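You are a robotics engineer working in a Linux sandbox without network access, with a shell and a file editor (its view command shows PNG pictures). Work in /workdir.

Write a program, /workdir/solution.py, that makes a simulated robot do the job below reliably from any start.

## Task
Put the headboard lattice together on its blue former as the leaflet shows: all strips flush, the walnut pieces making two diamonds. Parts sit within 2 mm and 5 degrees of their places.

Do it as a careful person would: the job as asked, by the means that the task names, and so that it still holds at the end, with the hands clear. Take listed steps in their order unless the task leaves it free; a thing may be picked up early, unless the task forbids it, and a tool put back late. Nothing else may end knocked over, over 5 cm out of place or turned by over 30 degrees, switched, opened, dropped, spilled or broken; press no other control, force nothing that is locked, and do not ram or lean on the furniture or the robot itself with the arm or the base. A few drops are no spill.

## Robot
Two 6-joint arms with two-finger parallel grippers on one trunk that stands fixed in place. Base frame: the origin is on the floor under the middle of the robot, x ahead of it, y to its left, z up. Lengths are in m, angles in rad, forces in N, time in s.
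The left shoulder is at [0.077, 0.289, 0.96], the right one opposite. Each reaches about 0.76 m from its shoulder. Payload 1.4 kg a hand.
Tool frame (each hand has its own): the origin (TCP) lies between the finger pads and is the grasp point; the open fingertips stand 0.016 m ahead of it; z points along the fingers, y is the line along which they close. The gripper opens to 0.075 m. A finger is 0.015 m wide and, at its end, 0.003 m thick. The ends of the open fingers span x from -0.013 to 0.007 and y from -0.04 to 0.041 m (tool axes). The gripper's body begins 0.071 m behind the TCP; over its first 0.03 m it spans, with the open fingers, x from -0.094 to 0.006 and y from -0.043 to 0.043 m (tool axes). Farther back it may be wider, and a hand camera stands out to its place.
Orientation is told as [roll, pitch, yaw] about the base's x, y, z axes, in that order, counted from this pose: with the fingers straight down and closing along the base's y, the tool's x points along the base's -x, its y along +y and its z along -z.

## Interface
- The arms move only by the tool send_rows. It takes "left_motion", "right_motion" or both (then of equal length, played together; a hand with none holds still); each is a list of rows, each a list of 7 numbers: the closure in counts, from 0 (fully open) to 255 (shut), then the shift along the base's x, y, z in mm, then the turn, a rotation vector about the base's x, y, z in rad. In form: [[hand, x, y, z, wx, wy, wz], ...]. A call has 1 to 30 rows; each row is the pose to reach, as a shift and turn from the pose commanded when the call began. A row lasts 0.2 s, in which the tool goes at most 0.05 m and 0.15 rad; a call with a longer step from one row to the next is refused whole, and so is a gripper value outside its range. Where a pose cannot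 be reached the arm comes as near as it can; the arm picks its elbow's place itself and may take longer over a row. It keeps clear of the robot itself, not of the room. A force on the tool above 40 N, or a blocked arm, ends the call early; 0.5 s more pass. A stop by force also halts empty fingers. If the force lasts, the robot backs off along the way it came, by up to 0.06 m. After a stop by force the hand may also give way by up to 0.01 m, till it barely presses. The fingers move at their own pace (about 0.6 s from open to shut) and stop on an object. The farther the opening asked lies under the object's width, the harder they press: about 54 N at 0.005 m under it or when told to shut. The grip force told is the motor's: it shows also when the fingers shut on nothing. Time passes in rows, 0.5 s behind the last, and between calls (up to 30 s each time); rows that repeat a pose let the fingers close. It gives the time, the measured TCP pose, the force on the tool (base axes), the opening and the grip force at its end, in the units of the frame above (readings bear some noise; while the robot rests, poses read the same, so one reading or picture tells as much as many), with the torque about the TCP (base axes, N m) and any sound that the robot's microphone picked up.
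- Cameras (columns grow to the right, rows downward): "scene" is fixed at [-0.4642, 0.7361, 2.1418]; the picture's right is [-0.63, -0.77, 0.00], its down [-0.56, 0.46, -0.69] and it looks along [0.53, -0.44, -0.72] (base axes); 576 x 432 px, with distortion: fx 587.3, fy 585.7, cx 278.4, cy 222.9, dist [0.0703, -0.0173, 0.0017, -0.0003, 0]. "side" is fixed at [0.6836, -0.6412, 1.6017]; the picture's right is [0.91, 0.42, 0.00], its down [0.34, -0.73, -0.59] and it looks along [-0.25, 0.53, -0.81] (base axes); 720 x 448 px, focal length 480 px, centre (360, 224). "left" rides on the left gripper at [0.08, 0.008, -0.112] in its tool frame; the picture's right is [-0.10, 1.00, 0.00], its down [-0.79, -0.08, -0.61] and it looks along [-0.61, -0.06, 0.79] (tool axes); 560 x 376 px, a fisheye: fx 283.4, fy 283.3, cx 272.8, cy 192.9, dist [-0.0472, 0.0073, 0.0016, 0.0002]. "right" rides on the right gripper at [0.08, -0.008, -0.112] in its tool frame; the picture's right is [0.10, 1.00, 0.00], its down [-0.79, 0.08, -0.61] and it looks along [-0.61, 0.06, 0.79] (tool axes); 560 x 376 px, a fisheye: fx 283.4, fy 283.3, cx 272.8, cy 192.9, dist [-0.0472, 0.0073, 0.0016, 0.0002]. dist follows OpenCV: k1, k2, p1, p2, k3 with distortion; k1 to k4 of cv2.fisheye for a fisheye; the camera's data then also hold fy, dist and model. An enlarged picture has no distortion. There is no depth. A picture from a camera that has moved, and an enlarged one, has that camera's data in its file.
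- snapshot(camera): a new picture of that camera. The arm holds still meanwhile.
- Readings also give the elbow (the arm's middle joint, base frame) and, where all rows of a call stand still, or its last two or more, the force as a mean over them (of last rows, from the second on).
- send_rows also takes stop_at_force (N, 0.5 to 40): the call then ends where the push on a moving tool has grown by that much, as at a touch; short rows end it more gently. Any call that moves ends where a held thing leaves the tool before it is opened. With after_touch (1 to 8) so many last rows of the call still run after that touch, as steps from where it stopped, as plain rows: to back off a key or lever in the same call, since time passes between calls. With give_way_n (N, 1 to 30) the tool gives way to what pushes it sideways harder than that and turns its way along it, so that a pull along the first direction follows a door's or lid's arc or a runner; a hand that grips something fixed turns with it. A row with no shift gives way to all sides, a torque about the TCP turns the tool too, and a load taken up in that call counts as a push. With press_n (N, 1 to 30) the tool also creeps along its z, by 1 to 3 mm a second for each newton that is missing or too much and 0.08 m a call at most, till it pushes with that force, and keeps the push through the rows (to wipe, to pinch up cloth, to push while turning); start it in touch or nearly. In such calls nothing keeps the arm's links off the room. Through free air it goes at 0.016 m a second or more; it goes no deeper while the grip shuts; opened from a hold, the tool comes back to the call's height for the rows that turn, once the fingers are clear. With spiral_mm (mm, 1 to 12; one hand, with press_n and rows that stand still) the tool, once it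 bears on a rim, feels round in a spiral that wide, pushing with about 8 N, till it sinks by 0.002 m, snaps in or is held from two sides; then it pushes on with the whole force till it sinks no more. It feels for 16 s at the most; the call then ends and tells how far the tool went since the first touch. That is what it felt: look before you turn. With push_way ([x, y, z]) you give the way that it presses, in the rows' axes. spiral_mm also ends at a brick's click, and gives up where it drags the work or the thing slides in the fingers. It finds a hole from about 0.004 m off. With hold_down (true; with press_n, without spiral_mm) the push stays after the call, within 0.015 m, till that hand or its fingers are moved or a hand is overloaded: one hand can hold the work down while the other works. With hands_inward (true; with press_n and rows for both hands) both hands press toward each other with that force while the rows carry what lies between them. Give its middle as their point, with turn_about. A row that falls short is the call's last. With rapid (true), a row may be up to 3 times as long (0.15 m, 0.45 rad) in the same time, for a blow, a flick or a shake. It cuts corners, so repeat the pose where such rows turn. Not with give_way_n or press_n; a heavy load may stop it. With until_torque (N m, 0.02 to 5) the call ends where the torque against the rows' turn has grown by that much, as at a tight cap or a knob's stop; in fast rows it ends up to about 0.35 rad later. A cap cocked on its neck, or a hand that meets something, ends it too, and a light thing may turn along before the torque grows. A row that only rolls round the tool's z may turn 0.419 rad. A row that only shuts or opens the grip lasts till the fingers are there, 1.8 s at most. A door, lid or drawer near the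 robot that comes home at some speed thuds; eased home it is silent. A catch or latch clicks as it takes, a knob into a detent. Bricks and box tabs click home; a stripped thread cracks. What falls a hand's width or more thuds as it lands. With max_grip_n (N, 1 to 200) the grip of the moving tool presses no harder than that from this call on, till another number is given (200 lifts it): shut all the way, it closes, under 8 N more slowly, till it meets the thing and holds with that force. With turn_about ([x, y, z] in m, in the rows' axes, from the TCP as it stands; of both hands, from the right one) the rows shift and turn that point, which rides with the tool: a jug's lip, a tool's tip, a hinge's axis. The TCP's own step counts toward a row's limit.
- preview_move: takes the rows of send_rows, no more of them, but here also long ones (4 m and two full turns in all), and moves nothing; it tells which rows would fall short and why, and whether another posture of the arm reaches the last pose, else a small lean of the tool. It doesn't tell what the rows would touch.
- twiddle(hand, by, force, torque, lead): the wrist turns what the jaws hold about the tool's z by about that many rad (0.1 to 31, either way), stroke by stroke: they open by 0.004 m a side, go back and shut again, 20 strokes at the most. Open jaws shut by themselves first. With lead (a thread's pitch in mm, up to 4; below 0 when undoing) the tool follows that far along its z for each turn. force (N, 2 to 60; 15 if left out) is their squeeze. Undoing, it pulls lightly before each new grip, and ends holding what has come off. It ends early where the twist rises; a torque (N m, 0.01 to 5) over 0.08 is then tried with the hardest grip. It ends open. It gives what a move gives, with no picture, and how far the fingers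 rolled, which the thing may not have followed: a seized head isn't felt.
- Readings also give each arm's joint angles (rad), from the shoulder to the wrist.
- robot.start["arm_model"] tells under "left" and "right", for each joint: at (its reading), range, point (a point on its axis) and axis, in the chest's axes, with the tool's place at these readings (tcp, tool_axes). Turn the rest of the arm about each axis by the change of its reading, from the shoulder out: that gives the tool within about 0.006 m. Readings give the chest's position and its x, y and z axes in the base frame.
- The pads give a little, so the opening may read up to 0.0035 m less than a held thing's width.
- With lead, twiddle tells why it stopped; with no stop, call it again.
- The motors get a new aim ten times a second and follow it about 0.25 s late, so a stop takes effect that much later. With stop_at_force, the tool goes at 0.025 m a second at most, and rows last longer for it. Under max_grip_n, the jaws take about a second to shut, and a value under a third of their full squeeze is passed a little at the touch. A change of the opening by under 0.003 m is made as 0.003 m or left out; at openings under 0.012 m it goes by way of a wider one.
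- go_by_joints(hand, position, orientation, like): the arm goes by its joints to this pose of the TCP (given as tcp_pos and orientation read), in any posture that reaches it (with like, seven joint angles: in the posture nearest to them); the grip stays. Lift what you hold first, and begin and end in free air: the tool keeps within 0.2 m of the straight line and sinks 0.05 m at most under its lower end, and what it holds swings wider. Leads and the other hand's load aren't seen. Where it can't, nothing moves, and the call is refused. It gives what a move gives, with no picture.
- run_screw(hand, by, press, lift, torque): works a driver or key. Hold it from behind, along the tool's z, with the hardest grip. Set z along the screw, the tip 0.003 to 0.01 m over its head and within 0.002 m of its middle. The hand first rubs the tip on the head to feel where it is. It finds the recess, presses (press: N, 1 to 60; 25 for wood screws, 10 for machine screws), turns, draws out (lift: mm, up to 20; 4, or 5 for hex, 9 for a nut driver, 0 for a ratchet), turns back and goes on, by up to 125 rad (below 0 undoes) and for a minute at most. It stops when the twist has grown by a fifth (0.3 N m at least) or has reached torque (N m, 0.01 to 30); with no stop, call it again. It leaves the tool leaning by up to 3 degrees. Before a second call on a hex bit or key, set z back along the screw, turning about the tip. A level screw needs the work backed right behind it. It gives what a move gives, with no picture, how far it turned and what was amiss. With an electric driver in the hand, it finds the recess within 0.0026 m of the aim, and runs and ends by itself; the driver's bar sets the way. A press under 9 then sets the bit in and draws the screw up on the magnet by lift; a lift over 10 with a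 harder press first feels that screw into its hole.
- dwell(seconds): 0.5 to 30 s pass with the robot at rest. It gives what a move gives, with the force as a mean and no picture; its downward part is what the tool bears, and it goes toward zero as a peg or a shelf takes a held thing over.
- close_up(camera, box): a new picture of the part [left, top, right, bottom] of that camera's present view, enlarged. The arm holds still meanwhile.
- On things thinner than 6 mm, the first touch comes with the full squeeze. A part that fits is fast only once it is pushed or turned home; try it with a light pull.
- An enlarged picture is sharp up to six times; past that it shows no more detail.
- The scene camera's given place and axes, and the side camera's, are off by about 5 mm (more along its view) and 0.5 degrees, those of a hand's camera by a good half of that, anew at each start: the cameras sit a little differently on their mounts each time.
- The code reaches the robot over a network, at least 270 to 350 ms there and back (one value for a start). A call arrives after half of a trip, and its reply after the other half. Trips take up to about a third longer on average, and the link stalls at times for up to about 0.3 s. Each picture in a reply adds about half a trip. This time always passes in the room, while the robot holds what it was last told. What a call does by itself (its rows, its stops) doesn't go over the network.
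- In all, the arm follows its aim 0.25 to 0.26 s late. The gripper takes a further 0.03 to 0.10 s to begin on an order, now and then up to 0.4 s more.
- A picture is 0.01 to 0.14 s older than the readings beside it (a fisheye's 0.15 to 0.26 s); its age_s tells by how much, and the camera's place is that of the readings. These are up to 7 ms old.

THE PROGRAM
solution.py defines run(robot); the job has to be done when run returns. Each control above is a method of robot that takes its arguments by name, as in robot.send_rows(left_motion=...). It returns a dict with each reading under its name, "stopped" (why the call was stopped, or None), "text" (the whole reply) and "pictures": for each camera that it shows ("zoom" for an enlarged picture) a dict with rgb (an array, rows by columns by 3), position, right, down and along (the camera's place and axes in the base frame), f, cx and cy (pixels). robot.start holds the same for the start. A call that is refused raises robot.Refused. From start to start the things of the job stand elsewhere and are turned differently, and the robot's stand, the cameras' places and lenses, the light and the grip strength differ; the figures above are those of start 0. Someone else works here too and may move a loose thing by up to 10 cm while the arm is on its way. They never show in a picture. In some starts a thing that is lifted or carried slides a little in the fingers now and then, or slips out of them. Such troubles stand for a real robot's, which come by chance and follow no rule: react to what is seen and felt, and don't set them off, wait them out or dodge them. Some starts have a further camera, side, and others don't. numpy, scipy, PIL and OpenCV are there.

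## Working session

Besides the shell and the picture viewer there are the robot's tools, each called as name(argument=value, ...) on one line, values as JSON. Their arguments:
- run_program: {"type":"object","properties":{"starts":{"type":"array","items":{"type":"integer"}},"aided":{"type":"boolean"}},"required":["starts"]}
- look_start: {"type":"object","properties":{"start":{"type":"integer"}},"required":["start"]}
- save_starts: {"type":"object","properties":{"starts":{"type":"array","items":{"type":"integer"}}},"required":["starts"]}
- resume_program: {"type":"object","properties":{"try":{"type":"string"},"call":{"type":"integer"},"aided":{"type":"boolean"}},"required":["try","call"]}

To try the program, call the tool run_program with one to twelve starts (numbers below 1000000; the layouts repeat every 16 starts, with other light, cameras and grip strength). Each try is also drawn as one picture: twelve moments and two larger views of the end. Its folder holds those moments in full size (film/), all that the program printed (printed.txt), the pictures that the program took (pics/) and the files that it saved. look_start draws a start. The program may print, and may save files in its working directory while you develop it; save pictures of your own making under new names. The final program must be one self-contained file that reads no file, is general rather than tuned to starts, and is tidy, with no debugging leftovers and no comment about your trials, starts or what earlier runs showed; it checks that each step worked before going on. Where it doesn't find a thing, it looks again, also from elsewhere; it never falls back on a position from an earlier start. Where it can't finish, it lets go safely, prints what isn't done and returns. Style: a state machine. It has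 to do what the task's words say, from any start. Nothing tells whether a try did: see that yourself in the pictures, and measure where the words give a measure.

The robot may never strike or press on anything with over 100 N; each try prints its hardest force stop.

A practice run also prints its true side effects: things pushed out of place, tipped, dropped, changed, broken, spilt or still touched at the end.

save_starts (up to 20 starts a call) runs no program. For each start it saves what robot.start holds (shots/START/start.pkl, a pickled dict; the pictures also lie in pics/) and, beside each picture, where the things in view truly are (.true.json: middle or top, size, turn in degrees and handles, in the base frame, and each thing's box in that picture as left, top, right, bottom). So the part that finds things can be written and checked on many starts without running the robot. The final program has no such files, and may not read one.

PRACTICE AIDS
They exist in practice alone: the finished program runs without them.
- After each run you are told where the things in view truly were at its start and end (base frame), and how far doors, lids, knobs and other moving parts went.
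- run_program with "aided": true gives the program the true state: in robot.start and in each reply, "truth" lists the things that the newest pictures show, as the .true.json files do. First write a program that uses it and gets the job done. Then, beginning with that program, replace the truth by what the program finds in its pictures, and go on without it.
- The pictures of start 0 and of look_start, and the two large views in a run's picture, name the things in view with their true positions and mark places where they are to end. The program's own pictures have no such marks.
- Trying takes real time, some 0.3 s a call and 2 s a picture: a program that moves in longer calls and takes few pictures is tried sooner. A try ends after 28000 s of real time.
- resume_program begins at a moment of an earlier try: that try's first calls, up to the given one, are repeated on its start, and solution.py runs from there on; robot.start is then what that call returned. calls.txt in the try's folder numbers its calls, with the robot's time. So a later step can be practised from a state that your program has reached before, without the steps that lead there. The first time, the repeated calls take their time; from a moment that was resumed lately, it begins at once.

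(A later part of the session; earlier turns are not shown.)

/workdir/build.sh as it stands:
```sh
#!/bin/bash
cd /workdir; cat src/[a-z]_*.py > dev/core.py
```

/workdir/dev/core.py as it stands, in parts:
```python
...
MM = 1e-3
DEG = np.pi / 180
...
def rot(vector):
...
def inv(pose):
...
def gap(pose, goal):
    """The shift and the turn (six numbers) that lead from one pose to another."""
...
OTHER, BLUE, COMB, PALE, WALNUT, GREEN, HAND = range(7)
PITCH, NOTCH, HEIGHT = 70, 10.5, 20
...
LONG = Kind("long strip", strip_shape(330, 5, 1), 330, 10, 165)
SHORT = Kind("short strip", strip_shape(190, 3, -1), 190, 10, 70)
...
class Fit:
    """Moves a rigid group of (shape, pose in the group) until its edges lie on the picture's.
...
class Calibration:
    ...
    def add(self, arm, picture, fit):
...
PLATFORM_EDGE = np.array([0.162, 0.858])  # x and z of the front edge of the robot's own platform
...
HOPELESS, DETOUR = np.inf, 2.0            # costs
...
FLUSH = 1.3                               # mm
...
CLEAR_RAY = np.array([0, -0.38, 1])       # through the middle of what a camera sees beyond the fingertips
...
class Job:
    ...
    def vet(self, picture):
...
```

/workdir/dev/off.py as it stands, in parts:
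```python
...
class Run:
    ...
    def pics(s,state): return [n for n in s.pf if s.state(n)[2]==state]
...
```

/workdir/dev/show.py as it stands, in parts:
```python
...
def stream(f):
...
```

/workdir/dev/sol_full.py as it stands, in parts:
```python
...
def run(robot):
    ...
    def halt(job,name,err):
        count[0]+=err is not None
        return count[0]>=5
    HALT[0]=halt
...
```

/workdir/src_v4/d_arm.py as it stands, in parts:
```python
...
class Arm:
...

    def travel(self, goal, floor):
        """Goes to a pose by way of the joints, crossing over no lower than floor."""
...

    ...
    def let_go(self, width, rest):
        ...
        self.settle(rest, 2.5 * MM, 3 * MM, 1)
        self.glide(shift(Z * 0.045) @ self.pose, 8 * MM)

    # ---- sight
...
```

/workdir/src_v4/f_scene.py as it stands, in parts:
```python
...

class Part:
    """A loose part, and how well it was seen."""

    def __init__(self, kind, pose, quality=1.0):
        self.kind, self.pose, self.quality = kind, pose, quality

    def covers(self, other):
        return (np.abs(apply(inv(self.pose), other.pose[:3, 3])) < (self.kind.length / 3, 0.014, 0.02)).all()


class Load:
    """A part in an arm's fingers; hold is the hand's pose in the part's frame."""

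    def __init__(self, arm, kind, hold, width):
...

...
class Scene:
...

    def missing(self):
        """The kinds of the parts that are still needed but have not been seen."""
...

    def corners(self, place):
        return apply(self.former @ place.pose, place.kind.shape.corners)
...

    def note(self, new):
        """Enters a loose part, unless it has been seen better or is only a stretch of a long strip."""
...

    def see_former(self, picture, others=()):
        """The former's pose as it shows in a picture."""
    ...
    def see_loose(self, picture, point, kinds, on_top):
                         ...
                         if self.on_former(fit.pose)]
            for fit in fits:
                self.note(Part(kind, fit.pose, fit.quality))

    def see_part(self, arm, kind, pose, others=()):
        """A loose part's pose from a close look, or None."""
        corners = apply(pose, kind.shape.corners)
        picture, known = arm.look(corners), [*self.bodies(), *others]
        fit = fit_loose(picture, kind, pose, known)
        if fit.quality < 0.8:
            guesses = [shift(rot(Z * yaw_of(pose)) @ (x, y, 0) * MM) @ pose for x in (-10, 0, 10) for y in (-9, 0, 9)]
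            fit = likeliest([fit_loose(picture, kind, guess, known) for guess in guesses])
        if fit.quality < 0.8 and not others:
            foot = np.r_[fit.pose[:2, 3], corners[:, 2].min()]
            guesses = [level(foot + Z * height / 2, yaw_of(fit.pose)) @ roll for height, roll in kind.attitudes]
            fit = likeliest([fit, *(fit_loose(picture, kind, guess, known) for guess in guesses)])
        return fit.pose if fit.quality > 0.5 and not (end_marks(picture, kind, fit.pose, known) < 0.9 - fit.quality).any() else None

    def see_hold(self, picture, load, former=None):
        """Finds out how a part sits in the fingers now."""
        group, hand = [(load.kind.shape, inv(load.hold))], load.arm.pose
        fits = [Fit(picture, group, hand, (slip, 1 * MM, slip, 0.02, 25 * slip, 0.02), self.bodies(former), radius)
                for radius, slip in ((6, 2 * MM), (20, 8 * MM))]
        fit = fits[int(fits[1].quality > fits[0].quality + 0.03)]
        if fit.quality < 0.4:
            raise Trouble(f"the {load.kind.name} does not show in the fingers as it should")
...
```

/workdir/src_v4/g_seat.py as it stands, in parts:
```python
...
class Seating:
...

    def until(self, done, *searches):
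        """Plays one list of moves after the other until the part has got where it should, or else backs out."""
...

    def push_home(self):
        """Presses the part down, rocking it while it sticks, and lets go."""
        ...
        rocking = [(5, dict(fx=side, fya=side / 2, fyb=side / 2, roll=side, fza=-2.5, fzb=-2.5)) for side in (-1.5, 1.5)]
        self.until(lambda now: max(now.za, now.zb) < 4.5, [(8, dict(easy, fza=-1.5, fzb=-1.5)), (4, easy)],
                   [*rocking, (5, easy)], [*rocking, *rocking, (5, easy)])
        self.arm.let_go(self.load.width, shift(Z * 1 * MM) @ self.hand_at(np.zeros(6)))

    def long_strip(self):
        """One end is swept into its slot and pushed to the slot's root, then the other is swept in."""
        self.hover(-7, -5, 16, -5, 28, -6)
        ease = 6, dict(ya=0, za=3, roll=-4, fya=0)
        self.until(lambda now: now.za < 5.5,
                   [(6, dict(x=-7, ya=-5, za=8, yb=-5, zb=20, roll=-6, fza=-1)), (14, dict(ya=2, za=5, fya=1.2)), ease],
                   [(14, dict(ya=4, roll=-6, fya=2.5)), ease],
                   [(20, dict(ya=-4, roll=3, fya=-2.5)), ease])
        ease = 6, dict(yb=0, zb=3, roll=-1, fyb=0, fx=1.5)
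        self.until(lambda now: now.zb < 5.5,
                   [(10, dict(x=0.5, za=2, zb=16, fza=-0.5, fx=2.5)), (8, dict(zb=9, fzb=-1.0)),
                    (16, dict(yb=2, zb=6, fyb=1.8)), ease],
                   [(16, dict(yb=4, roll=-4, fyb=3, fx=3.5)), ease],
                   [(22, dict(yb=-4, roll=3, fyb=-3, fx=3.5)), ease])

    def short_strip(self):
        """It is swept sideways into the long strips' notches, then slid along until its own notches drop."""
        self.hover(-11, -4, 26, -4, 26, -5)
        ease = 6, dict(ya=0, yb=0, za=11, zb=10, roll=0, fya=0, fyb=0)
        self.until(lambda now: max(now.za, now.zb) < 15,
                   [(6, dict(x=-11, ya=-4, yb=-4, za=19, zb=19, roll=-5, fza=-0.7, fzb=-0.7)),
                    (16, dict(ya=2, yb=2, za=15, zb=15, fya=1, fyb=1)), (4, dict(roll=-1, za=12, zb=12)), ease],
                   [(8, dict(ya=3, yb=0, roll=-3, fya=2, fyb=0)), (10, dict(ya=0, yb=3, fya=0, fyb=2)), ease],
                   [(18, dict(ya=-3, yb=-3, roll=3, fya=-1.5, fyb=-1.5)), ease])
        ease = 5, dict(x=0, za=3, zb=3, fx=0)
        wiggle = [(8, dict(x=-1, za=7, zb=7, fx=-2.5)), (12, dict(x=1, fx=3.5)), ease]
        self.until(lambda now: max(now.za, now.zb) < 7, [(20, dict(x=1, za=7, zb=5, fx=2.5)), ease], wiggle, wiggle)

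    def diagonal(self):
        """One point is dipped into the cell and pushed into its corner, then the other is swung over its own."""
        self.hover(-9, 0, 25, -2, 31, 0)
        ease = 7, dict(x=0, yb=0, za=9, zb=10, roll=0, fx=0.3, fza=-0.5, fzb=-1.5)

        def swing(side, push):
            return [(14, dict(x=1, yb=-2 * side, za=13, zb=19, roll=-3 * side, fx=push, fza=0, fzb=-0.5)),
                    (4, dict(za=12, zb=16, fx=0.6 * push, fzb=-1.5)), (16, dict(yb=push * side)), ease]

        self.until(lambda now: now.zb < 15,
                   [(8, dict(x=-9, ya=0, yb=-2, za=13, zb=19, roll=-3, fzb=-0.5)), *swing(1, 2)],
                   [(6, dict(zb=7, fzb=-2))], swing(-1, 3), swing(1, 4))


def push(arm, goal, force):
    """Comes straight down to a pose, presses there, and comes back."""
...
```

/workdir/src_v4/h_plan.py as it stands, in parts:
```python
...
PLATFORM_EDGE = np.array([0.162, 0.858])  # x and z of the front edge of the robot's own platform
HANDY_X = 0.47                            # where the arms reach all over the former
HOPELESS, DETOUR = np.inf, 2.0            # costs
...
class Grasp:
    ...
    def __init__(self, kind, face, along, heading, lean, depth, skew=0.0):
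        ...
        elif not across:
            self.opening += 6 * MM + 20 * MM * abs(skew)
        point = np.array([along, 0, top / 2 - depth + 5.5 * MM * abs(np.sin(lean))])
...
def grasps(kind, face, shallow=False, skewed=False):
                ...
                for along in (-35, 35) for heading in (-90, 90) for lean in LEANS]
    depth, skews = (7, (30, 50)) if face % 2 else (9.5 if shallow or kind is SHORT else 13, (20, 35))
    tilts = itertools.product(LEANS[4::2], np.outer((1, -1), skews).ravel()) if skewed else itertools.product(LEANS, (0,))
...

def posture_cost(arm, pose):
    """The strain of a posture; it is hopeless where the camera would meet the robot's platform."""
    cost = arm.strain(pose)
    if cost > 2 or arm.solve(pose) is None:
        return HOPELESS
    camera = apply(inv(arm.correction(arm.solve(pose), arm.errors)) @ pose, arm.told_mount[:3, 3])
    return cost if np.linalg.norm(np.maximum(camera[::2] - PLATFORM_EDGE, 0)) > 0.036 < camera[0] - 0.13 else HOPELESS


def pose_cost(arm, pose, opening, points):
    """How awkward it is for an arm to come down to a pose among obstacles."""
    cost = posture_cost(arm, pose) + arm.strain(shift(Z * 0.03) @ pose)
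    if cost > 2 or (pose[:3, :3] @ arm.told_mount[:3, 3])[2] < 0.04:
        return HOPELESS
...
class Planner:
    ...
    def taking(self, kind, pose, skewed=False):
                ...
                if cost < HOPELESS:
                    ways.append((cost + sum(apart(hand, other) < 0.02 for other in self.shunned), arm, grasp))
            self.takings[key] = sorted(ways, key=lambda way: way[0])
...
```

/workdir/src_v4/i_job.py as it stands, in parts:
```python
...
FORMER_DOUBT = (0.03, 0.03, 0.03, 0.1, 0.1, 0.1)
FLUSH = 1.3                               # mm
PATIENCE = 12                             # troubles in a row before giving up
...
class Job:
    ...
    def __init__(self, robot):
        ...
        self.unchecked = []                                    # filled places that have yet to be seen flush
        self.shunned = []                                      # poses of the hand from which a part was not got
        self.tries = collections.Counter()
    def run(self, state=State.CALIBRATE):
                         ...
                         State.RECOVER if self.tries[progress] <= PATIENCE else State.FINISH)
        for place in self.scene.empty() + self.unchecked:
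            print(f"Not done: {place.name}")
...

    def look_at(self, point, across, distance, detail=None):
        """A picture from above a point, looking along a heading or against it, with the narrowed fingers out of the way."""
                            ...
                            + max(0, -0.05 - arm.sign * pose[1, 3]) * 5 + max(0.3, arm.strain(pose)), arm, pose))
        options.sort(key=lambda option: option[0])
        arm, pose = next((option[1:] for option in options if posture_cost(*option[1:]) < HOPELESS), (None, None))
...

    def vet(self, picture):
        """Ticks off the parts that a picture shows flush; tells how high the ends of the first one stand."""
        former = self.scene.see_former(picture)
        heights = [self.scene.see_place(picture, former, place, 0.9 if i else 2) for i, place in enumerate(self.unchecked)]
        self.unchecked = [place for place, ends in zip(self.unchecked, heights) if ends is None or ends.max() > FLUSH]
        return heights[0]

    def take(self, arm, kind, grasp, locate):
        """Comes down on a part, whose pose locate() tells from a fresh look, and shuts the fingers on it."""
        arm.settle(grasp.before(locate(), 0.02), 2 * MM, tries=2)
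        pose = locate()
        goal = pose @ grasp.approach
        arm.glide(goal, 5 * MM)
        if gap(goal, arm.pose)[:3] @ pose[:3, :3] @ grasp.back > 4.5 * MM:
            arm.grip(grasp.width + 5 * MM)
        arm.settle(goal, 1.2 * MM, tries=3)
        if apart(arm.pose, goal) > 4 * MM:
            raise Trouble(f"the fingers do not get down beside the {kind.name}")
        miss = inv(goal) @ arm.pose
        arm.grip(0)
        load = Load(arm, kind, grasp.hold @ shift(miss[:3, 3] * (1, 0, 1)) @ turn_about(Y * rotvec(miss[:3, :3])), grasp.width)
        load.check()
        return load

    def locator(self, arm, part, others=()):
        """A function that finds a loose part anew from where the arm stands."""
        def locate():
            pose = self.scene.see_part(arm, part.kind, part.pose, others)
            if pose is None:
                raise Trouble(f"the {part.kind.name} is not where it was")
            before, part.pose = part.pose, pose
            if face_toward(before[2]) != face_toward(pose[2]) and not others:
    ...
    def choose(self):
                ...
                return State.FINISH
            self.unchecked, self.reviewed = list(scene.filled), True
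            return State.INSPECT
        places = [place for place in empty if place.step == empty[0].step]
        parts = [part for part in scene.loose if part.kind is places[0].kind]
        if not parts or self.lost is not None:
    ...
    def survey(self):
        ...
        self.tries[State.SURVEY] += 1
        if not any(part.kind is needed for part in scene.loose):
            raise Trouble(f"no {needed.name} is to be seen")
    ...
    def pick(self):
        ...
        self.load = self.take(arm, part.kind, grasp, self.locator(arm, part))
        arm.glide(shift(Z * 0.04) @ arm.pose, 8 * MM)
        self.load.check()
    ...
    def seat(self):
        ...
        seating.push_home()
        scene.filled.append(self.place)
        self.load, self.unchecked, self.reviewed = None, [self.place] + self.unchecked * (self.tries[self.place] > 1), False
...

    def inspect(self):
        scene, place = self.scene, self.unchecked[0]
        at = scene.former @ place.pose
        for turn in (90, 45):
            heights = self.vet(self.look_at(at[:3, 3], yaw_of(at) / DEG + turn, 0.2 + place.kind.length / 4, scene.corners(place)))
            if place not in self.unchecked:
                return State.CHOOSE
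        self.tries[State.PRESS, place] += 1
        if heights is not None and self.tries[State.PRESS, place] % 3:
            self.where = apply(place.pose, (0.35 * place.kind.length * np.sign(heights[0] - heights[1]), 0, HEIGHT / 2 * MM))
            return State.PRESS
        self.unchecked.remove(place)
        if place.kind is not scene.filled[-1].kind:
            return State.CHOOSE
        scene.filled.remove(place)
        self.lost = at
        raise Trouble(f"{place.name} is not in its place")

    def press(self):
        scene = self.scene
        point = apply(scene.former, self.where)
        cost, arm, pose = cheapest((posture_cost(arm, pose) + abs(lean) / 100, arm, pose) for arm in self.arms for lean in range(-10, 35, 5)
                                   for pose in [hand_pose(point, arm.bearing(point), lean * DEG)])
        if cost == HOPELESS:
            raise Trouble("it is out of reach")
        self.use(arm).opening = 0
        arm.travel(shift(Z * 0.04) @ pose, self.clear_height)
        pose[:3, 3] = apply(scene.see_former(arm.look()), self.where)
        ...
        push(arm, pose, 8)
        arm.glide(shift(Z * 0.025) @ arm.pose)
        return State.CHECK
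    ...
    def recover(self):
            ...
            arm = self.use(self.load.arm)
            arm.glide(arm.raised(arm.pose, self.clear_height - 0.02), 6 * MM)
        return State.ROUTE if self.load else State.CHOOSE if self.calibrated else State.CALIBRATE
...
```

View /workdir/v/a.png

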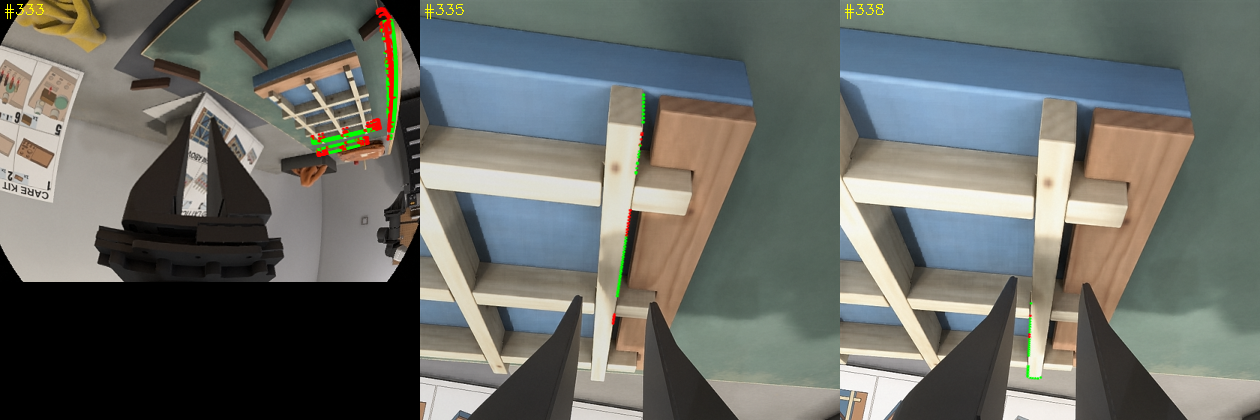

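```bash
cd /workdir && cat > ed.py <<'E'
import sys
def sub(f,old,new,count=1):
    p='/workdir/src/'+f+'.py'; s=open(p).read()
    assert s.count(old)>=1,(f,old[:60])
    assert count!=1 or s.count(old)==1,('many',f,old[:60])
    open(p,'w').write(s.replace(old,new))
def between(f,start,end,new):
    p='/workdir/src/'+f+'.py'; s=open(p).read(); assert s.count(start)==1,(f,start,s.count(start))
    i=s.index(start); j=s.index(end,i+len(start)) if end else len(s)
    open(p,'w').write(s[:i]+new+s[j:])
E
python - <<'E'
from ed import *
# ---- scene
between('f_scene','class Part:','class Load:','''class Part:
    """A loose part, and how well it was seen."""

    def __init__(self, kind, pose, quality=1.0):
        self.kind, self.pose, self.quality = kind, pose, quality
        self.credit = quality + 0.15 * (kind is LONG)

    def covers(self, other):
        inside = np.abs(apply(inv(self.pose), other.pose[:3, 3])) < (self.kind.length / 3, 0.014, 0.02)
        return inside.all() and self.kind.stuff == other.kind.stuff


''')
between('f_scene','    def missing(self):','    def corners','''    def needed(self):
        return collections.Counter(place.kind for place in self.empty())

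    def missing(self):
        """The kinds of the parts that are still needed but have not been seen well."""
        return self.needed() - collections.Counter(part.kind for part in self.loose if part.quality > 0.55)

    def supply(self, kind):
        """The best seen loose parts of a kind, no more than are needed."""
        return sorted((part for part in self.loose if part.kind is kind), key=lambda part: -part.quality)[:self.needed()[kind]]

    def fill(self, place):
        self.filled.append(place)
        self.loose = [part for part in self.loose if part.kind in self.needed()]

''')
between('f_scene','    def note(self, new):','    def see_former','''    def free(self, kind, pose):
        """Whether there is room for a loose part at a pose, beside the former and what is in place."""
        axis = apply(inv(self.former) @ pose, np.outer(np.linspace(-0.5, 0.5, 31) * kind.length, X))
        taken = (np.abs(axis) < (0.09, 0.175, 1)).all(1) & (axis[:, 2] < 0)
        for place in self.filled:
            taken |= (np.abs(apply(inv(place.pose), axis)) < (place.kind.length / 2, 0.008, 0.009)).all(1)
        return taken.mean() < 0.35

    def note(self, new):
        """Enters a loose part, unless the same wood has been seen better."""
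        rivals = [part for part in self.loose if part.covers(new) or new.covers(part)]
        if all(new.credit >= part.credit for part in rivals):
            self.loose = [part for part in self.loose if part not in rivals] + [new]

''')
sub('f_scene','''            for fit in fits:
                self.note(Part(kind, fit.pose, fit.quality))''','''            for fit in fits:
                if self.free(kind, fit.pose):
                    self.note(Part(kind, fit.pose, fit.quality))''')
between('f_scene','    def see_part(','    def see_hold','''    def see_part(self, arm, kind, pose, others=()):
        """A loose part's pose from a close look, or None."""
        corners = apply(pose, kind.shape.corners)
        picture, known = arm.look(corners), [*self.bodies(), *others]
        fit = fit_loose(picture, kind, pose, known)
        if fit.quality < 0.8:
            guesses = [shift(rot(Z * yaw_of(pose)) @ (x, y, 0) * MM) @ pose for x in (-10, 0, 10) for y in (-9, 0, 9)]
            fit = max((fit_loose(picture, kind, guess, known) for guess in guesses), key=lambda fit: fit.quality)
        if fit.quality < 0.7 and not others:
            foot = np.r_[fit.pose[:2, 3], corners[:, 2].min()]
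            guesses = [level(foot + Z * height / 2, yaw_of(fit.pose)) @ roll for height, roll in kind.attitudes]
            other = likeliest([fit_loose(picture, kind, guess, known) for guess in guesses])
            fit = other if other.quality > fit.quality + 0.12 else fit
        marks = end_marks(picture, kind, fit.pose, known)
        ends_there = np.isnan(marks).all() or (marks > 0.9 - fit.quality).any()
        return fit.pose if fit.quality > 0.5 and ends_there and self.free(kind, fit.pose) else None

''')
between('f_scene','        fits = [Fit(picture, group, hand, (slip','        if fit.quality < 0.4:','''        still, slipped = (Fit(picture, group, hand, (slip, 1 * MM, slip, 0.02, turn, 0.02), self.bodies(former), radius)
                          for radius, slip, turn in ((6, 2 * MM, 0.02), (20, 8 * MM, 0.2)))
        fit = slipped if slipped.quality > still.quality + 0.08 else still
''')
open('/workdir/src/f_scene.py','a').write('''
    def occupied(self, picture, former, place):
        """Whether a part's wood shows at its place, where the plate would show without it."""
        points = np.outer(np.linspace(-0.4, 0.4, 40) * place.kind.length, X) + Z * HEIGHT / 2 * MM
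        tone, stuff = picture.plan_view(apply(former @ place.pose, points)[None], self.bodies(former, place))
        chance = materials(tone[stuff == BLUE])
        return chance[:, BLUE].sum() <= 0.5 * len(chance)
''')
# ---- seating
between('g_seat','    def until(','    def push_home','''    def until(self, done, searches):
        """Plays one list of moves after the other until the part has got where it should, or else backs out."""
        for moves in searches:
            self.play(*moves)
            if self.load.held and done(self.now):
                return
            if not self.load.held:
                break
        self.play((8, dict(zip(self.NAMES, np.r_[self.stance_at(self.arm.pose), np.zeros(5)]))), (12, dict(za=40, zb=40)))
        raise Trouble(f"the {self.load.kind.name} does not go in")

    def rests_at(self, height):
        """Corrects the hold by what touch tells: the part bears at this height."""
        command, stance = self.hand_at(self.stance), self.stance_at(self.arm.pose)
        stance[[2, 4]] -= np.clip(stance[[2, 4]] - height, -2, 5)
        self.load.hold = self.load.hold @ inv(self.hand_at(stance)) @ self.arm.pose
        self.stance[:6] = self.stance_at(command)

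    def nudges(self):
        """Moves that work the part along under a light push, harder where it sticks, and back once it is past its place."""
        way, force = 1, 2.0
        for _ in range(9):
            now = self.now
            way = -way if way * now.x > 5 else way
            yield [(8, dict(x=now.x + 4 * way, za=now.za - 1.5, zb=now.zb - 1.5, fx=way * force)), (3, {}),
                   (5, dict(za=now.za - 4, zb=now.zb - 4, fx=0))]
            force = min(force + (abs(self.now.x - now.x) < 2.5), 5.5)

''')
between('g_seat','        self.until(lambda now: max(now.za, now.zb) < 4.5','        self.arm.let_go','''        self.until(lambda now: max(now.za, now.zb) < 4.5, (
            [(8, dict(easy, fza=-1.5, fzb=-1.5)), (4, easy)],
            [*rocking, (5, easy)],
            [*rocking, *rocking, (5, easy)]))
''')
between('g_seat','    def long_strip(self):','def push(arm','''    def long_strip(self):
        """One end is swept into its slot and pushed to the slot's root, then the other is swept in."""
        self.hover(-7, -5, 16, -5, 28, -6)
        ease = 6, dict(ya=0, za=3, roll=-4, fya=0)
        self.until(lambda now: now.za < 5.5, (
            [(6, dict(x=-7, ya=-5, za=8, yb=-5, zb=20, roll=-6, fza=-1)), (14, dict(ya=2, za=5, fya=1.2)), ease],
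            [(14, dict(ya=4, roll=-6, fya=2.5)), ease],
            [(20, dict(ya=-4, roll=3, fya=-2.5)), ease]))
        ease = 6, dict(yb=0, zb=3, roll=-1, fyb=0, fx=1.5)
        self.until(lambda now: now.zb < 5.5, (
            [(10, dict(x=0.5, za=2, zb=16, fza=-0.5, fx=2.5)), (8, dict(zb=9, fzb=-1.0)),
             (16, dict(yb=2, zb=6, fyb=1.8)), ease],
            [(16, dict(yb=4, roll=-4, fyb=3, fx=3.5)), ease],
            [(22, dict(yb=-4, roll=3, fyb=-3, fx=3.5)), ease]))

    def short_strip(self):
        """It is swept sideways into the long strips' notches, then slid along until its own notches drop."""
        self.hover(-11, -4, 26, -4, 26, -5)
        ease = 6, dict(ya=0, yb=0, za=11, zb=10, roll=0, fya=0, fyb=0)
        self.until(lambda now: now.za + now.zb < 2 * 17, (
            [(6, dict(x=-11, ya=-4, yb=-4, za=19, zb=19, roll=-5, fza=-0.7, fzb=-0.7)),
             (16, dict(ya=2, yb=2, za=15, zb=15, fya=1, fyb=1)), (4, dict(roll=-1, za=12, zb=12)), ease],
            [(8, dict(ya=3, yb=0, roll=-3, fya=2, fyb=0)), (10, dict(ya=0, yb=3, fya=0, fyb=2)), ease],
            [(18, dict(ya=-3, yb=-3, roll=3, fya=-1.5, fyb=-1.5)), ease]))
        self.rests_at(HEIGHT / 2)
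        sweep = [(4, dict(za=9, zb=9)), (18, dict(x=1, za=8, zb=7, fx=2.5)), (5, dict(x=0, za=4, zb=4, fx=0))]
        self.until(lambda now: now.za + now.zb < 2 * 6, itertools.chain([sweep], self.nudges()))

    def diagonal(self):
        """One point is dipped into the cell and pushed into its corner, then the other is swung over its own."""
        self.hover(-9, 0, 25, -2, 31, 0)
        ease = 7, dict(x=0, yb=0, za=9, zb=10, roll=0, fx=0.3, fza=-0.5, fzb=-1.5)

        def swing(side, push):
            return [(14, dict(x=1, yb=-2 * side, za=13, zb=19, roll=-3 * side, fx=push, fza=0, fzb=-0.5)),
                    (4, dict(za=12, zb=16, fx=0.6 * push, fzb=-1.5)), (16, dict(yb=push * side)), ease]

        self.until(lambda now: now.zb < 15, (
            [(8, dict(x=-9, ya=0, yb=-2, za=13, zb=19, roll=-3, fzb=-0.5)), *swing(1, 2)],
            [(6, dict(zb=7, fzb=-2))], swing(-1, 3), swing(1, 4)))


''')
# ---- arm
sub('d_arm','''        self.glide(shift(Z * 0.045) @ self.pose, 8 * MM)
''','''        self.rise(0.045)
''')
sub('d_arm','''    def travel(self, goal, floor):''','''    def rise(self, height):
        self.glide(self.raised(self.pose, self.pose[2, 3] + height), 8 * MM)

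    def travel(self, goal, floor):''')
# ---- plan
sub('h_plan','self.opening += 6 * MM + 20 * MM * abs(skew)','self.opening += 6 * MM + 8 * MM * abs(skew)')
sub('h_plan','(9.5 if shallow or kind is SHORT else 13','(9.5 if shallow or skewed or kind is SHORT else 13')
between('h_plan','def posture_cost','def pose_cost','''def posture_cost(arm, pose):
    """The strain of a posture; it is hopeless where the hand would meet the robot's platform or its own upper arm."""
    cost = arm.strain(pose)
    joints = arm.solve(pose) if cost < 2 else None
    if joints is None or joints[2] - joints[3] > 2.35:
        return HOPELESS
    balls = apply(inv(arm.correction(joints, arm.errors)) @ pose, BULK[:, :3])
    if (np.linalg.norm(np.maximum(balls[:, ::2] - PLATFORM_EDGE, 0), axis=1) < BULK[:, 3]).any():
        return HOPELESS
    return cost + 1.5 * (joints[2] > 2.45 and -arm.sign * joints[5] > 1.7)


''')
sub('h_plan','''HANDY_X =''','''BULK = np.array([(-25, 23, -72, 50), (-25, -23, -72, 50), (80, 0, -134, 36)]) * MM     # balls round gripper and camera
HANDY_X =''')
sub('h_plan','sum(apart(hand, other) < 0.02 for other in self.shunned)','sum(max(0, 1 - apart(hand, other) / 0.08) for other in self.shunned)')
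# ---- job
between('i_job','    def look_at(','        options.sort','''    def look_at(self, point, across, distance, slant=5, detail=None):
        """A picture from above a point, looking along a heading or against it, with the narrowed fingers out of the way."""
        options = []
        for arm, back, turn, lean, nearer in itertools.product(self.arms, (0, 180), (0, -25, 25, -50, 50), (5, -10, 20, 35), (0, 0.06, 0.12)):
            target = point + unit(arm.base - point) * (1, 1, 0) * nearer
            pose = arm.sighting_pose(target, distance, (across + back + turn) * DEG, lean * DEG, ray=CLEAR_RAY)
            options.append((abs(turn) / 100 + abs(lean - slant) / 80 + 8 * nearer + 0.15 * (arm is not self.arm)
                            + max(0, -0.05 - arm.sign * pose[1, 3]) * 5 + max(0.3, arm.strain(pose)), arm, pose))
''')
between('i_job','    def vet(','    def locator','''    def vet(self, picture):
        """Ticks off the parts that a picture shows flush; tells how high the first one's ends stand, and if it is there."""
        scene, places = self.scene, self.unchecked
        former = scene.see_former(picture)
        heights = [scene.see_place(picture, former, place, 0.9 if i else 2) for i, place in enumerate(places)]
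        self.unchecked = [place for place, ends in zip(places, heights) if ends is None or ends.mean() > FLUSH
                          or ends.max() > FLUSH * (1.3 + 0.5 * bool(self.tries[State.PRESS, place]))]
        return heights[0], scene.occupied(picture, former, places[0])

    def take(self, arm, kind, grasp, locate):
        """Comes down on a part, whose pose locate() tells from a fresh look, and shuts the fingers on it."""
        arm.settle(grasp.before(locate(), 0.02), 2 * MM, tries=2)
        pose = locate()
        goal = pose @ grasp.approach

        def too_high():
            return gap(goal, arm.pose)[:3] @ pose[:3, :3] @ grasp.back > 4.5 * MM

        arm.glide(goal, 5 * MM)
        if too_high():
            arm.grip(grasp.width + 7 * MM)
        arm.settle(goal, 1.8 * MM, tries=2)
        if too_high() or apart(arm.pose, goal) > 8 * MM:
            raise Trouble(f"the fingers do not get down beside the {kind.name}")
        miss = inv(goal) @ arm.pose
        arm.grip(0)
        load = Load(arm, kind, grasp.hold @ shift(miss[:3, 3] * (1, 0, 1)) @ turn_about(Y * rotvec(miss[:3, :3])), grasp.width)
        load.check()
        return load

''')
sub('i_job','FLUSH = 1.3 ','FLUSH = 1.2 ')
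sub('i_job','parts = [part for part in scene.loose if part.kind is places[0].kind]','parts = scene.supply(places[0].kind)')
sub('i_job','if not any(part.kind is needed for part in scene.loose):','if not scene.supply(needed):')
sub('i_job','arm.glide(shift(Z * 0.04) @ arm.pose, 8 * MM)','arm.rise(0.04)')
sub('i_job','arm.glide(shift(Z * 0.025) @ arm.pose)','arm.rise(0.025)')
sub('i_job','scene.filled.append(self.place)','scene.fill(self.place)')
between('i_job','    def inspect(self):','    def press(self):','''    def inspect(self):
        scene, place = self.scene, self.unchecked[0]
        at, sights = scene.former @ place.pose, []
        for turn in (90, 45, 135):
            picture = self.look_at(at[:3, 3], yaw_of(at) / DEG + turn, 0.2 + place.kind.length / 4, 22, scene.corners(place))
            sights.append(self.vet(picture))
            if place not in self.unchecked:
                return State.CHOOSE
        there = sum(there for _, there in sights) > 1
        self.tries[State.PRESS, place] += 1
        presses = self.tries[State.PRESS, place]
        if there and presses % 3:
            slope = sum(ends[0] - ends[1] for ends, _ in sights if ends is not None) or (-1) ** presses
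            self.where = apply(place.pose, (0.35 * place.kind.length * np.sign(slope), 0, HEIGHT / 2 * MM))
            return State.PRESS
        self.unchecked.remove(place)
        if there and (presses > 3 or place.kind is not scene.filled[-1].kind):
            self.doubtful.add(place)
            return State.CHOOSE
        scene.filled.remove(place)
        if there:
            scene.note(Part(place.kind, at))
        else:
            self.lost = at
        raise Trouble(f"{place.name} is not in its place")

''')
sub('i_job','''        self.shunned = []   ''','''        self.doubtful = set()                                  # and those that never were
        self.shunned = []   ''')
sub('i_job','''for place in self.scene.empty() + self.unchecked:''','''for place in [*self.scene.empty(), *self.doubtful.union(self.unchecked)]:''')
sub('i_job','self.unchecked, self.reviewed = list(scene.filled), True','self.unchecked, self.doubtful, self.reviewed = list(scene.filled), set(), True')
sub('i_job','''            arm.glide(arm.raised(arm.pose, self.clear_height - 0.02), 6 * MM)''','''            arm.rise(self.clear_height - 0.02 - arm.pose[2, 3])''')
E
cat >> dev/tap.py <<'E'
_load=load
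def load(*a,**k):
    job,st=_load(*a,**k); job.__dict__.setdefault('doubtful',set())
    for p in job.scene.loose: p.credit=p.quality+0.15*(p.kind is core.LONG)
    return job,st
E
./build.sh; cat t21.py; cat > t21.py <<'E'
import sys; sys.path.insert(0,'/workdir/dev')
from off import *
for r in sys.argv[1:]:
    R=Run(r); F=stream(R.d+'/fits.pkl'); out=[]
    for n in R.pics('pick'):
        job,arm,pic=R.at(n); fs=[f for f in F if f['n']==n]
        if not fs: continue
        arm.look=lambda *a:pic
        p=job.scene.see_part(arm,job.part.kind,fs[0]['pose']); q=max(f.quality for f in tap.LAST)
        if p is None or q<0.6 or p[2,2]<.7: out.append('%d:%s%.2f%s'%(n,job.part.kind.name[0],q,' REJ' if p is None else ' up%.0f'%p[2,2]))
    print(r,len(R.pics('pick')),out)
E
python t21.py 027:1 027:2 027:4 027:6 027:9 027:13
```

```text
import sys; sys.path.insert(0,'/workdir/dev')
from off import *
import collections
for r in sys.argv[1:]:
  R=Run(r); fits=stream(R.d+'/fits.pkl'); out=collections.defaultdict(list)
  for n in R.pics('pick'):
    job,arm,pic=R.at(n); f=[f for f in fits if f['n']==n]
    if not f: continue
    f=f[-1]; kind=job.part.kind
    g=fit_loose(pic,kind,f['pose']@shift((.002,.002,.002)),job.scene.bodies()); out[kind.name].append('%d'%(g.quality*100))
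  for k,v in out.items(): print(r,k,*v)
027:1 18 ['333:s0.03 REJ', '370:s0.04 REJ']
027:2 29 []
027:4 32 ['348:w0.54 up1', '439:w0.58 up1']
027:6 32 ['391:w0.53 up1', '425:w0.48 REJ']
027:9 19 ['300:s0.05 REJ', '335:s0.69 REJ', '338:s0.35 REJ']
027:13 33 ['378:w0.65 REJ', '487:w0.64 up0', '518:w0.58 up1']
```

```bash
cd /workdir && cat > t24.py <<'E'
import sys; sys.path.insert(0,'/workdir/dev')
from off import *
from mont import mont
ims=[]
for a in sys.argv[1:]:
    r,n=a.rsplit(':',1); n=int(n); R=Run(r); fs=[f for f in stream(R.d+'/fits.pkl') if f['n']==n]
    job,arm,pic=R.at(n); arm.look=lambda *a:pic; kind=job.part.kind
    p=job.scene.see_part(arm,kind,fs[0]['pose']); f=max(tap.LAST,key=lambda f:f.quality)
    im=pic.rgb[...,::-1].copy()
    for uv,g in zip(f.pixels,f.good): cv2.circle(im,(int(uv[0]),int(uv[1])),2,(0,255,0) if g>.5 else (0,0,255),-1)
    cv2.putText(im,'%s %.2f %s'%(a,f.quality,np.round(end_marks(pic,kind,f.pose,job.scene.bodies()),1)),(3,20),0,.7,(0,255,255),2); ims.append(cv2.resize(im,(420,420*im.shape[0]//im.shape[1]),interpolation=cv2.INTER_AREA))
mont(ims,'/workdir/v/a.png',3,1.0)
E
python t24.py 027:6:425 027:13:378 027:4:348 027:4:439 027:6:391 027:13:518
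```

```text
(no output)
```

View /workdir/v/a.png

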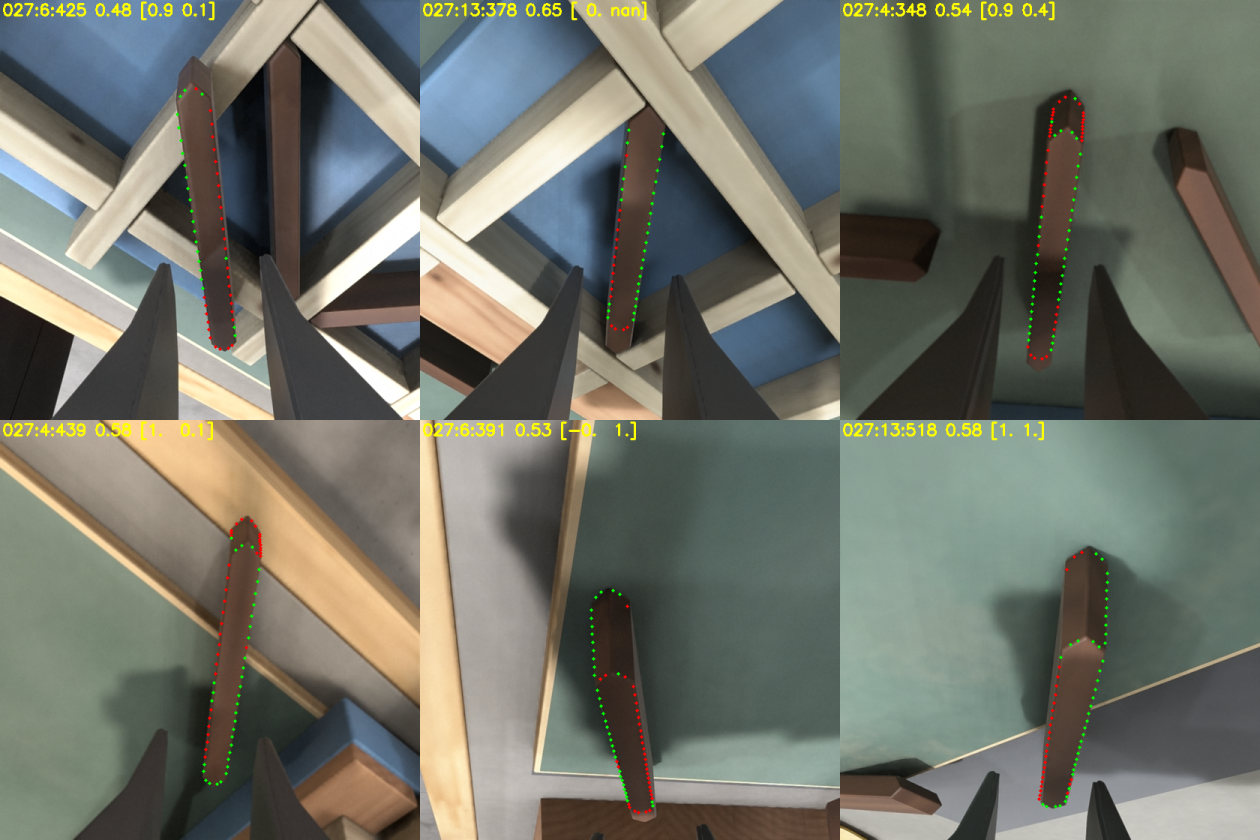

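```bash
cd /workdir && python - <<'E'
from ed import *
between('f_scene','        ends_there =','    def see_hold','''        sure = fit.quality > 0.6 if np.isnan(marks).all() else fit.quality > 0.4 and (marks > 0.9 - fit.quality).any()
        return fit.pose if sure and self.free(kind, fit.pose) else None

''')
E
./build.sh; cat > dev/sol_resume.py <<'E'
import sys; sys.path.insert(0,'/workdir/dev')
from tap import *
# resume.txt: lines of run call state halt-state
@guard
def run(robot):
    start=os.getcwd().split('_')[-1]
    RUN,CALL,STATE,END=[l.split() for l in open('/workdir/dev/resume.txt') if l.split()[0].endswith('_'+start)][0]
    job,state=load(robot,RUN,int(CALL),STATE); count=[0]; first=[1]
    def halt(job,name,err):
        count[0]+=err is not None
        if first: first.pop(); return False
        return count[0]>=3 or name==END
    HALT[0]=halt
    job.run(state)
E
cp dev/sol_resume.py solution.py; printf "027_start4 249 seat choose\n027_start2 182 seat choose\n027_start13 229 seat choose\n" > dev/resume.txt
```

```text
(no output)
```

resume_program(try="027_start4", call=249)

```text
start 4: the program ran to its end; ended at 639 s after 17 calls; force stops 0; side effects: none; picture: runs/031_start4/film.png
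truly, at the start (base frame, m): long lattice strip middle [0.4, -0.1, 0.749], turned -90.0 degrees; long lattice strip middle [0.441, -0.1, 0.749], turned -90.0 degrees; long lattice strip middle [0.482, -0.1, 0.749], turned -90.0 degrees; short lattice strip middle [0.508, 0.11, 0.749], turned 84.0 degrees; short lattice strip middle [0.55, 0.156, 0.749], turned -90.0 degrees; short lattice strip middle [0.55, 0.196, 0.749], turned -90.0 degrees; short lattice strip middle [0.55, 0.236, 0.749], turned -90.0 degrees; short lattice strip middle [0.55, 0.276, 0.749], turned -90.0 degrees; walnut diagonal middle [0.482, -0.359, 0.749], turned 125.0 degrees; walnut diagonal middle [0.698, -0.448, 0.749], turned 93.0 degrees; walnut diagonal middle [0.409, -0.427, 0.749], turned -16.0 degrees; walnut diagonal middle [0.383, -0.317, 0.749], turned -146.0 degrees; walnut diagonal middle [0.535, -0.359, 0.749], turned 87.0 degrees; walnut diagonal middle [0.61, -0.356, 0.749], turned 0.0 degrees; walnut diagonal middle [0.525, -0.458, 0.749], turned -177.0 degrees; walnut diagonal middle [0.695, -0.341, 0.749], turned 110.0 degrees
truly, at the end (base frame, m): long lattice strip middle [0.529, -0.094, 0.774], turned -89.0 degrees; long lattice strip middle [0.389, -0.097, 0.774], turned -89.0 degrees; long lattice strip middle [0.459, -0.095, 0.774], turned -89.0 degrees; short lattice strip middle [0.461, -0.165, 0.774], turned 91.0 degrees; short lattice strip middle [0.458, -0.025, 0.774], turned -89.0 degrees; short lattice strip middle [0.459, -0.095, 0.774], turned -89.0 degrees; short lattice strip middle [0.457, 0.045, 0.774], turned -89.0 degrees; short lattice strip middle [0.549, 0.276, 0.749], turned -90.0 degrees; walnut diagonal middle [0.481, -0.359, 0.749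], turned 125.0 degrees; walnut diagonal middle [0.697, -0.448, 0.749], turned 93.0 degrees; walnut diagonal middle [0.408, -0.427, 0.749], turned -16.0 degrees; walnut diagonal middle [0.382, -0.317, 0.749], turned -146.0 degrees; walnut diagonal middle [0.534, -0.359, 0.749], turned 87.0 degrees; walnut diagonal middle [0.609, -0.356, 0.749], turned 0.0 degrees; walnut diagonal middle [0.524, -0.458, 0.749], turned -177.0 degrees; walnut diagonal middle [0.694, -0.341, 0.749], turned 110.0 degrees
```

resume_program(try="027_start2", call=182)

```text
start 2: the program ran to its end; ended at 500 s after 14 calls; force stops 0; side effects: none; picture: runs/032_start2/film.png
truly, at the start (base frame, m): long lattice strip middle [0.242, -0.059, 0.749], turned 84.0 degrees; long lattice strip middle [0.291, -0.1, 0.749], turned -90.0 degrees; long lattice strip middle [0.332, -0.1, 0.749], turned -90.0 degrees; short lattice strip middle [0.4, 0.116, 0.749], turned -90.0 degrees; short lattice strip middle [0.4, 0.156, 0.749], turned -90.0 degrees; short lattice strip middle [0.4, 0.196, 0.749], turned -90.0 degrees; short lattice strip middle [0.4, 0.236, 0.749], turned -90.0 degrees; short lattice strip middle [0.4, 0.276, 0.749], turned -90.0 degrees; walnut diagonal middle [0.328, -0.326, 0.749], turned -34.0 degrees; walnut diagonal middle [0.241, -0.398, 0.749], turned -141.0 degrees; walnut diagonal middle [0.34, -0.396, 0.749], turned 0.0 degrees; walnut diagonal middle [0.264, -0.481, 0.734], turned 176.0 degrees; walnut diagonal middle [0.547, -0.458, 0.749], turned 127.0 degrees; walnut diagonal middle [0.472, -0.452, 0.749], turned -44.0 degrees; walnut diagonal middle [0.528, -0.318, 0.749], turned 176.0 degrees; walnut diagonal middle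 [0.233, -0.31, 0.749], turned 161.0 degrees
truly, at the end (base frame, m): long lattice strip middle [0.391, -0.101, 0.774], turned 90.0 degrees; long lattice strip middle [0.461, -0.101, 0.774], turned -90.0 degrees; long lattice strip middle [0.531, -0.1, 0.774], turned -90.0 degrees; short lattice strip middle [0.461, -0.17, 0.774], turned -90.0 degrees; short lattice strip middle [0.4, 0.156, 0.749], turned -90.0 degrees; short lattice strip middle [0.461, -0.101, 0.774], turned -90.0 degrees; short lattice strip middle [0.4, 0.236, 0.749], turned -90.0 degrees; short lattice strip middle [0.461, -0.031, 0.774], turned -90.0 degrees; walnut diagonal middle [0.328, -0.326, 0.749], turned -34.0 degrees; walnut diagonal middle [0.241, -0.398, 0.749], turned -141.0 degrees; walnut diagonal middle [0.34, -0.396, 0.749], turned 0.0 degrees; walnut diagonal middle [0.264, -0.481, 0.734], turned 176.0 degrees; walnut diagonal middle [0.547, -0.458, 0.749], turned 127.0 degrees; walnut diagonal middle [0.472, -0.452, 0.749], turned -44.0 degrees; walnut diagonal middle [0.528, -0.318, 0.749], turned 176.0 degrees; walnut diagonal middle [0.233, -0.31, 0.749], turned 161.0 degrees
```

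```bash
cd /workdir && cat $(ls -d runs/* | tail -2 | sed 's|$|/out.txt|') | cut -c1-130
```

```text
#249 SEAT right t0 short strip at x 0, y -70
#251  look  x -9.1 A -7.0  46.4 B -6.5  47.5 r -5.6  q 0.80 0.72 dF [ 1.6 -1.2  0.4] dH -0.2 0.0 0.5 | 0.2 -0.1 -0.0
#255  play  x-17.2 A -1.0  15.8 B -0.2  18.4 r -0.6  f  1.7  0.8  3.7
#256  play  x-18.1 A -1.5  14.7 B -0.5  17.1 r -1.1  f  0.9  0.8  2.9
#257  play  x -4.9 A -0.7   8.6 B -0.1  10.9 r -0.4  f  1.5  0.6  6.3
#258  play  x -4.8 A -1.1   8.5 B -0.9  12.4 r -0.6  f  0.6  0.3  5.4
#259  play  x -2.4 A -1.1   7.9 B -1.0  12.2 r -0.4  f  1.7  0.6  5.9
#260  play  x  1.4 A  0.0   3.4 B  0.5   7.4 r -0.5  f -0.8  0.0  0.7
#261  play  x  0.9 A  0.6  -0.2 B  1.5  -0.8 r -0.1  f  0.9 -0.2  1.2
#264 CHECK right t637
#266  place short strip at x 0, y -70 [0.2 0.6] q 0.87 0.87
#182 SEAT right t0 short strip at x 0, y -70
#184  look  x-11.6 A -7.3  48.0 B -6.1  48.6 r -5.6  q 0.82 0.79 dF [0.1 0.2 0. ] dH -0.3 -0.1 0.1 | -0.0 -0.2 -0.0
#188  play  x-14.8 A -0.8  11.4 B -0.6  13.0 r -0.9  f  2.2  1.1  2.6
#189  play  x -3.9 A -1.0   8.1 B -1.5  10.6 r -0.6  f -0.7  0.1  5.2
#190  play  x -1.6 A -0.3   4.0 B -0.9   7.9 r -0.9  f -1.1 -0.8  0.2
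#191  play  x -1.8 A -0.2  -1.4 B -0.6   0.1 r -0.8  f -0.4 -0.3  0.8
#194 CHECK right t498
#196  place short strip at x 0, y -70 [ 2.8 -0.1] q 0.79 0.79
```

```bash
cd /workdir && sed -i 's/count\[0\]>=5/count[0]>=7/' dev/sol_full.py && cp dev/sol_full.py solution.py && cat > dev/sumr.py <<'E'
import sys,glob,re
for d in sorted(glob.glob('/workdir/runs/'+sys.argv[1]+'_*'),key=lambda d:int(d.split('start')[-1])):
    T=open(d+'/out.txt').read(); st=int(d.split('start')[-1])
    c=lambda s:len(re.findall(r'^#\d+ '+s,T,re.M))
    t=re.findall(r' t(\d+)',T)
    print('%d(L%d)'%(st,st%16),'FIN' if c('FINISH') else 'HALT','t'+t[-1],'TB' if 'Traceback' in T else '',*['%s%d'%(k[:4].lower(),c(k)) for k in('SEAT','SURVEY','HAND_OVER','LAY_DOWN','INSPECT','PRESS','SLIDE','STOP') if c(k)],repr(open(d+'/printed.txt').read().count('Not done')))
    for m in re.findall(r'^(#\d+) TROUBLE in (.*)',T,re.M): print('     ',m[0],m[1][:80])
E
```

```text
(no output)
```

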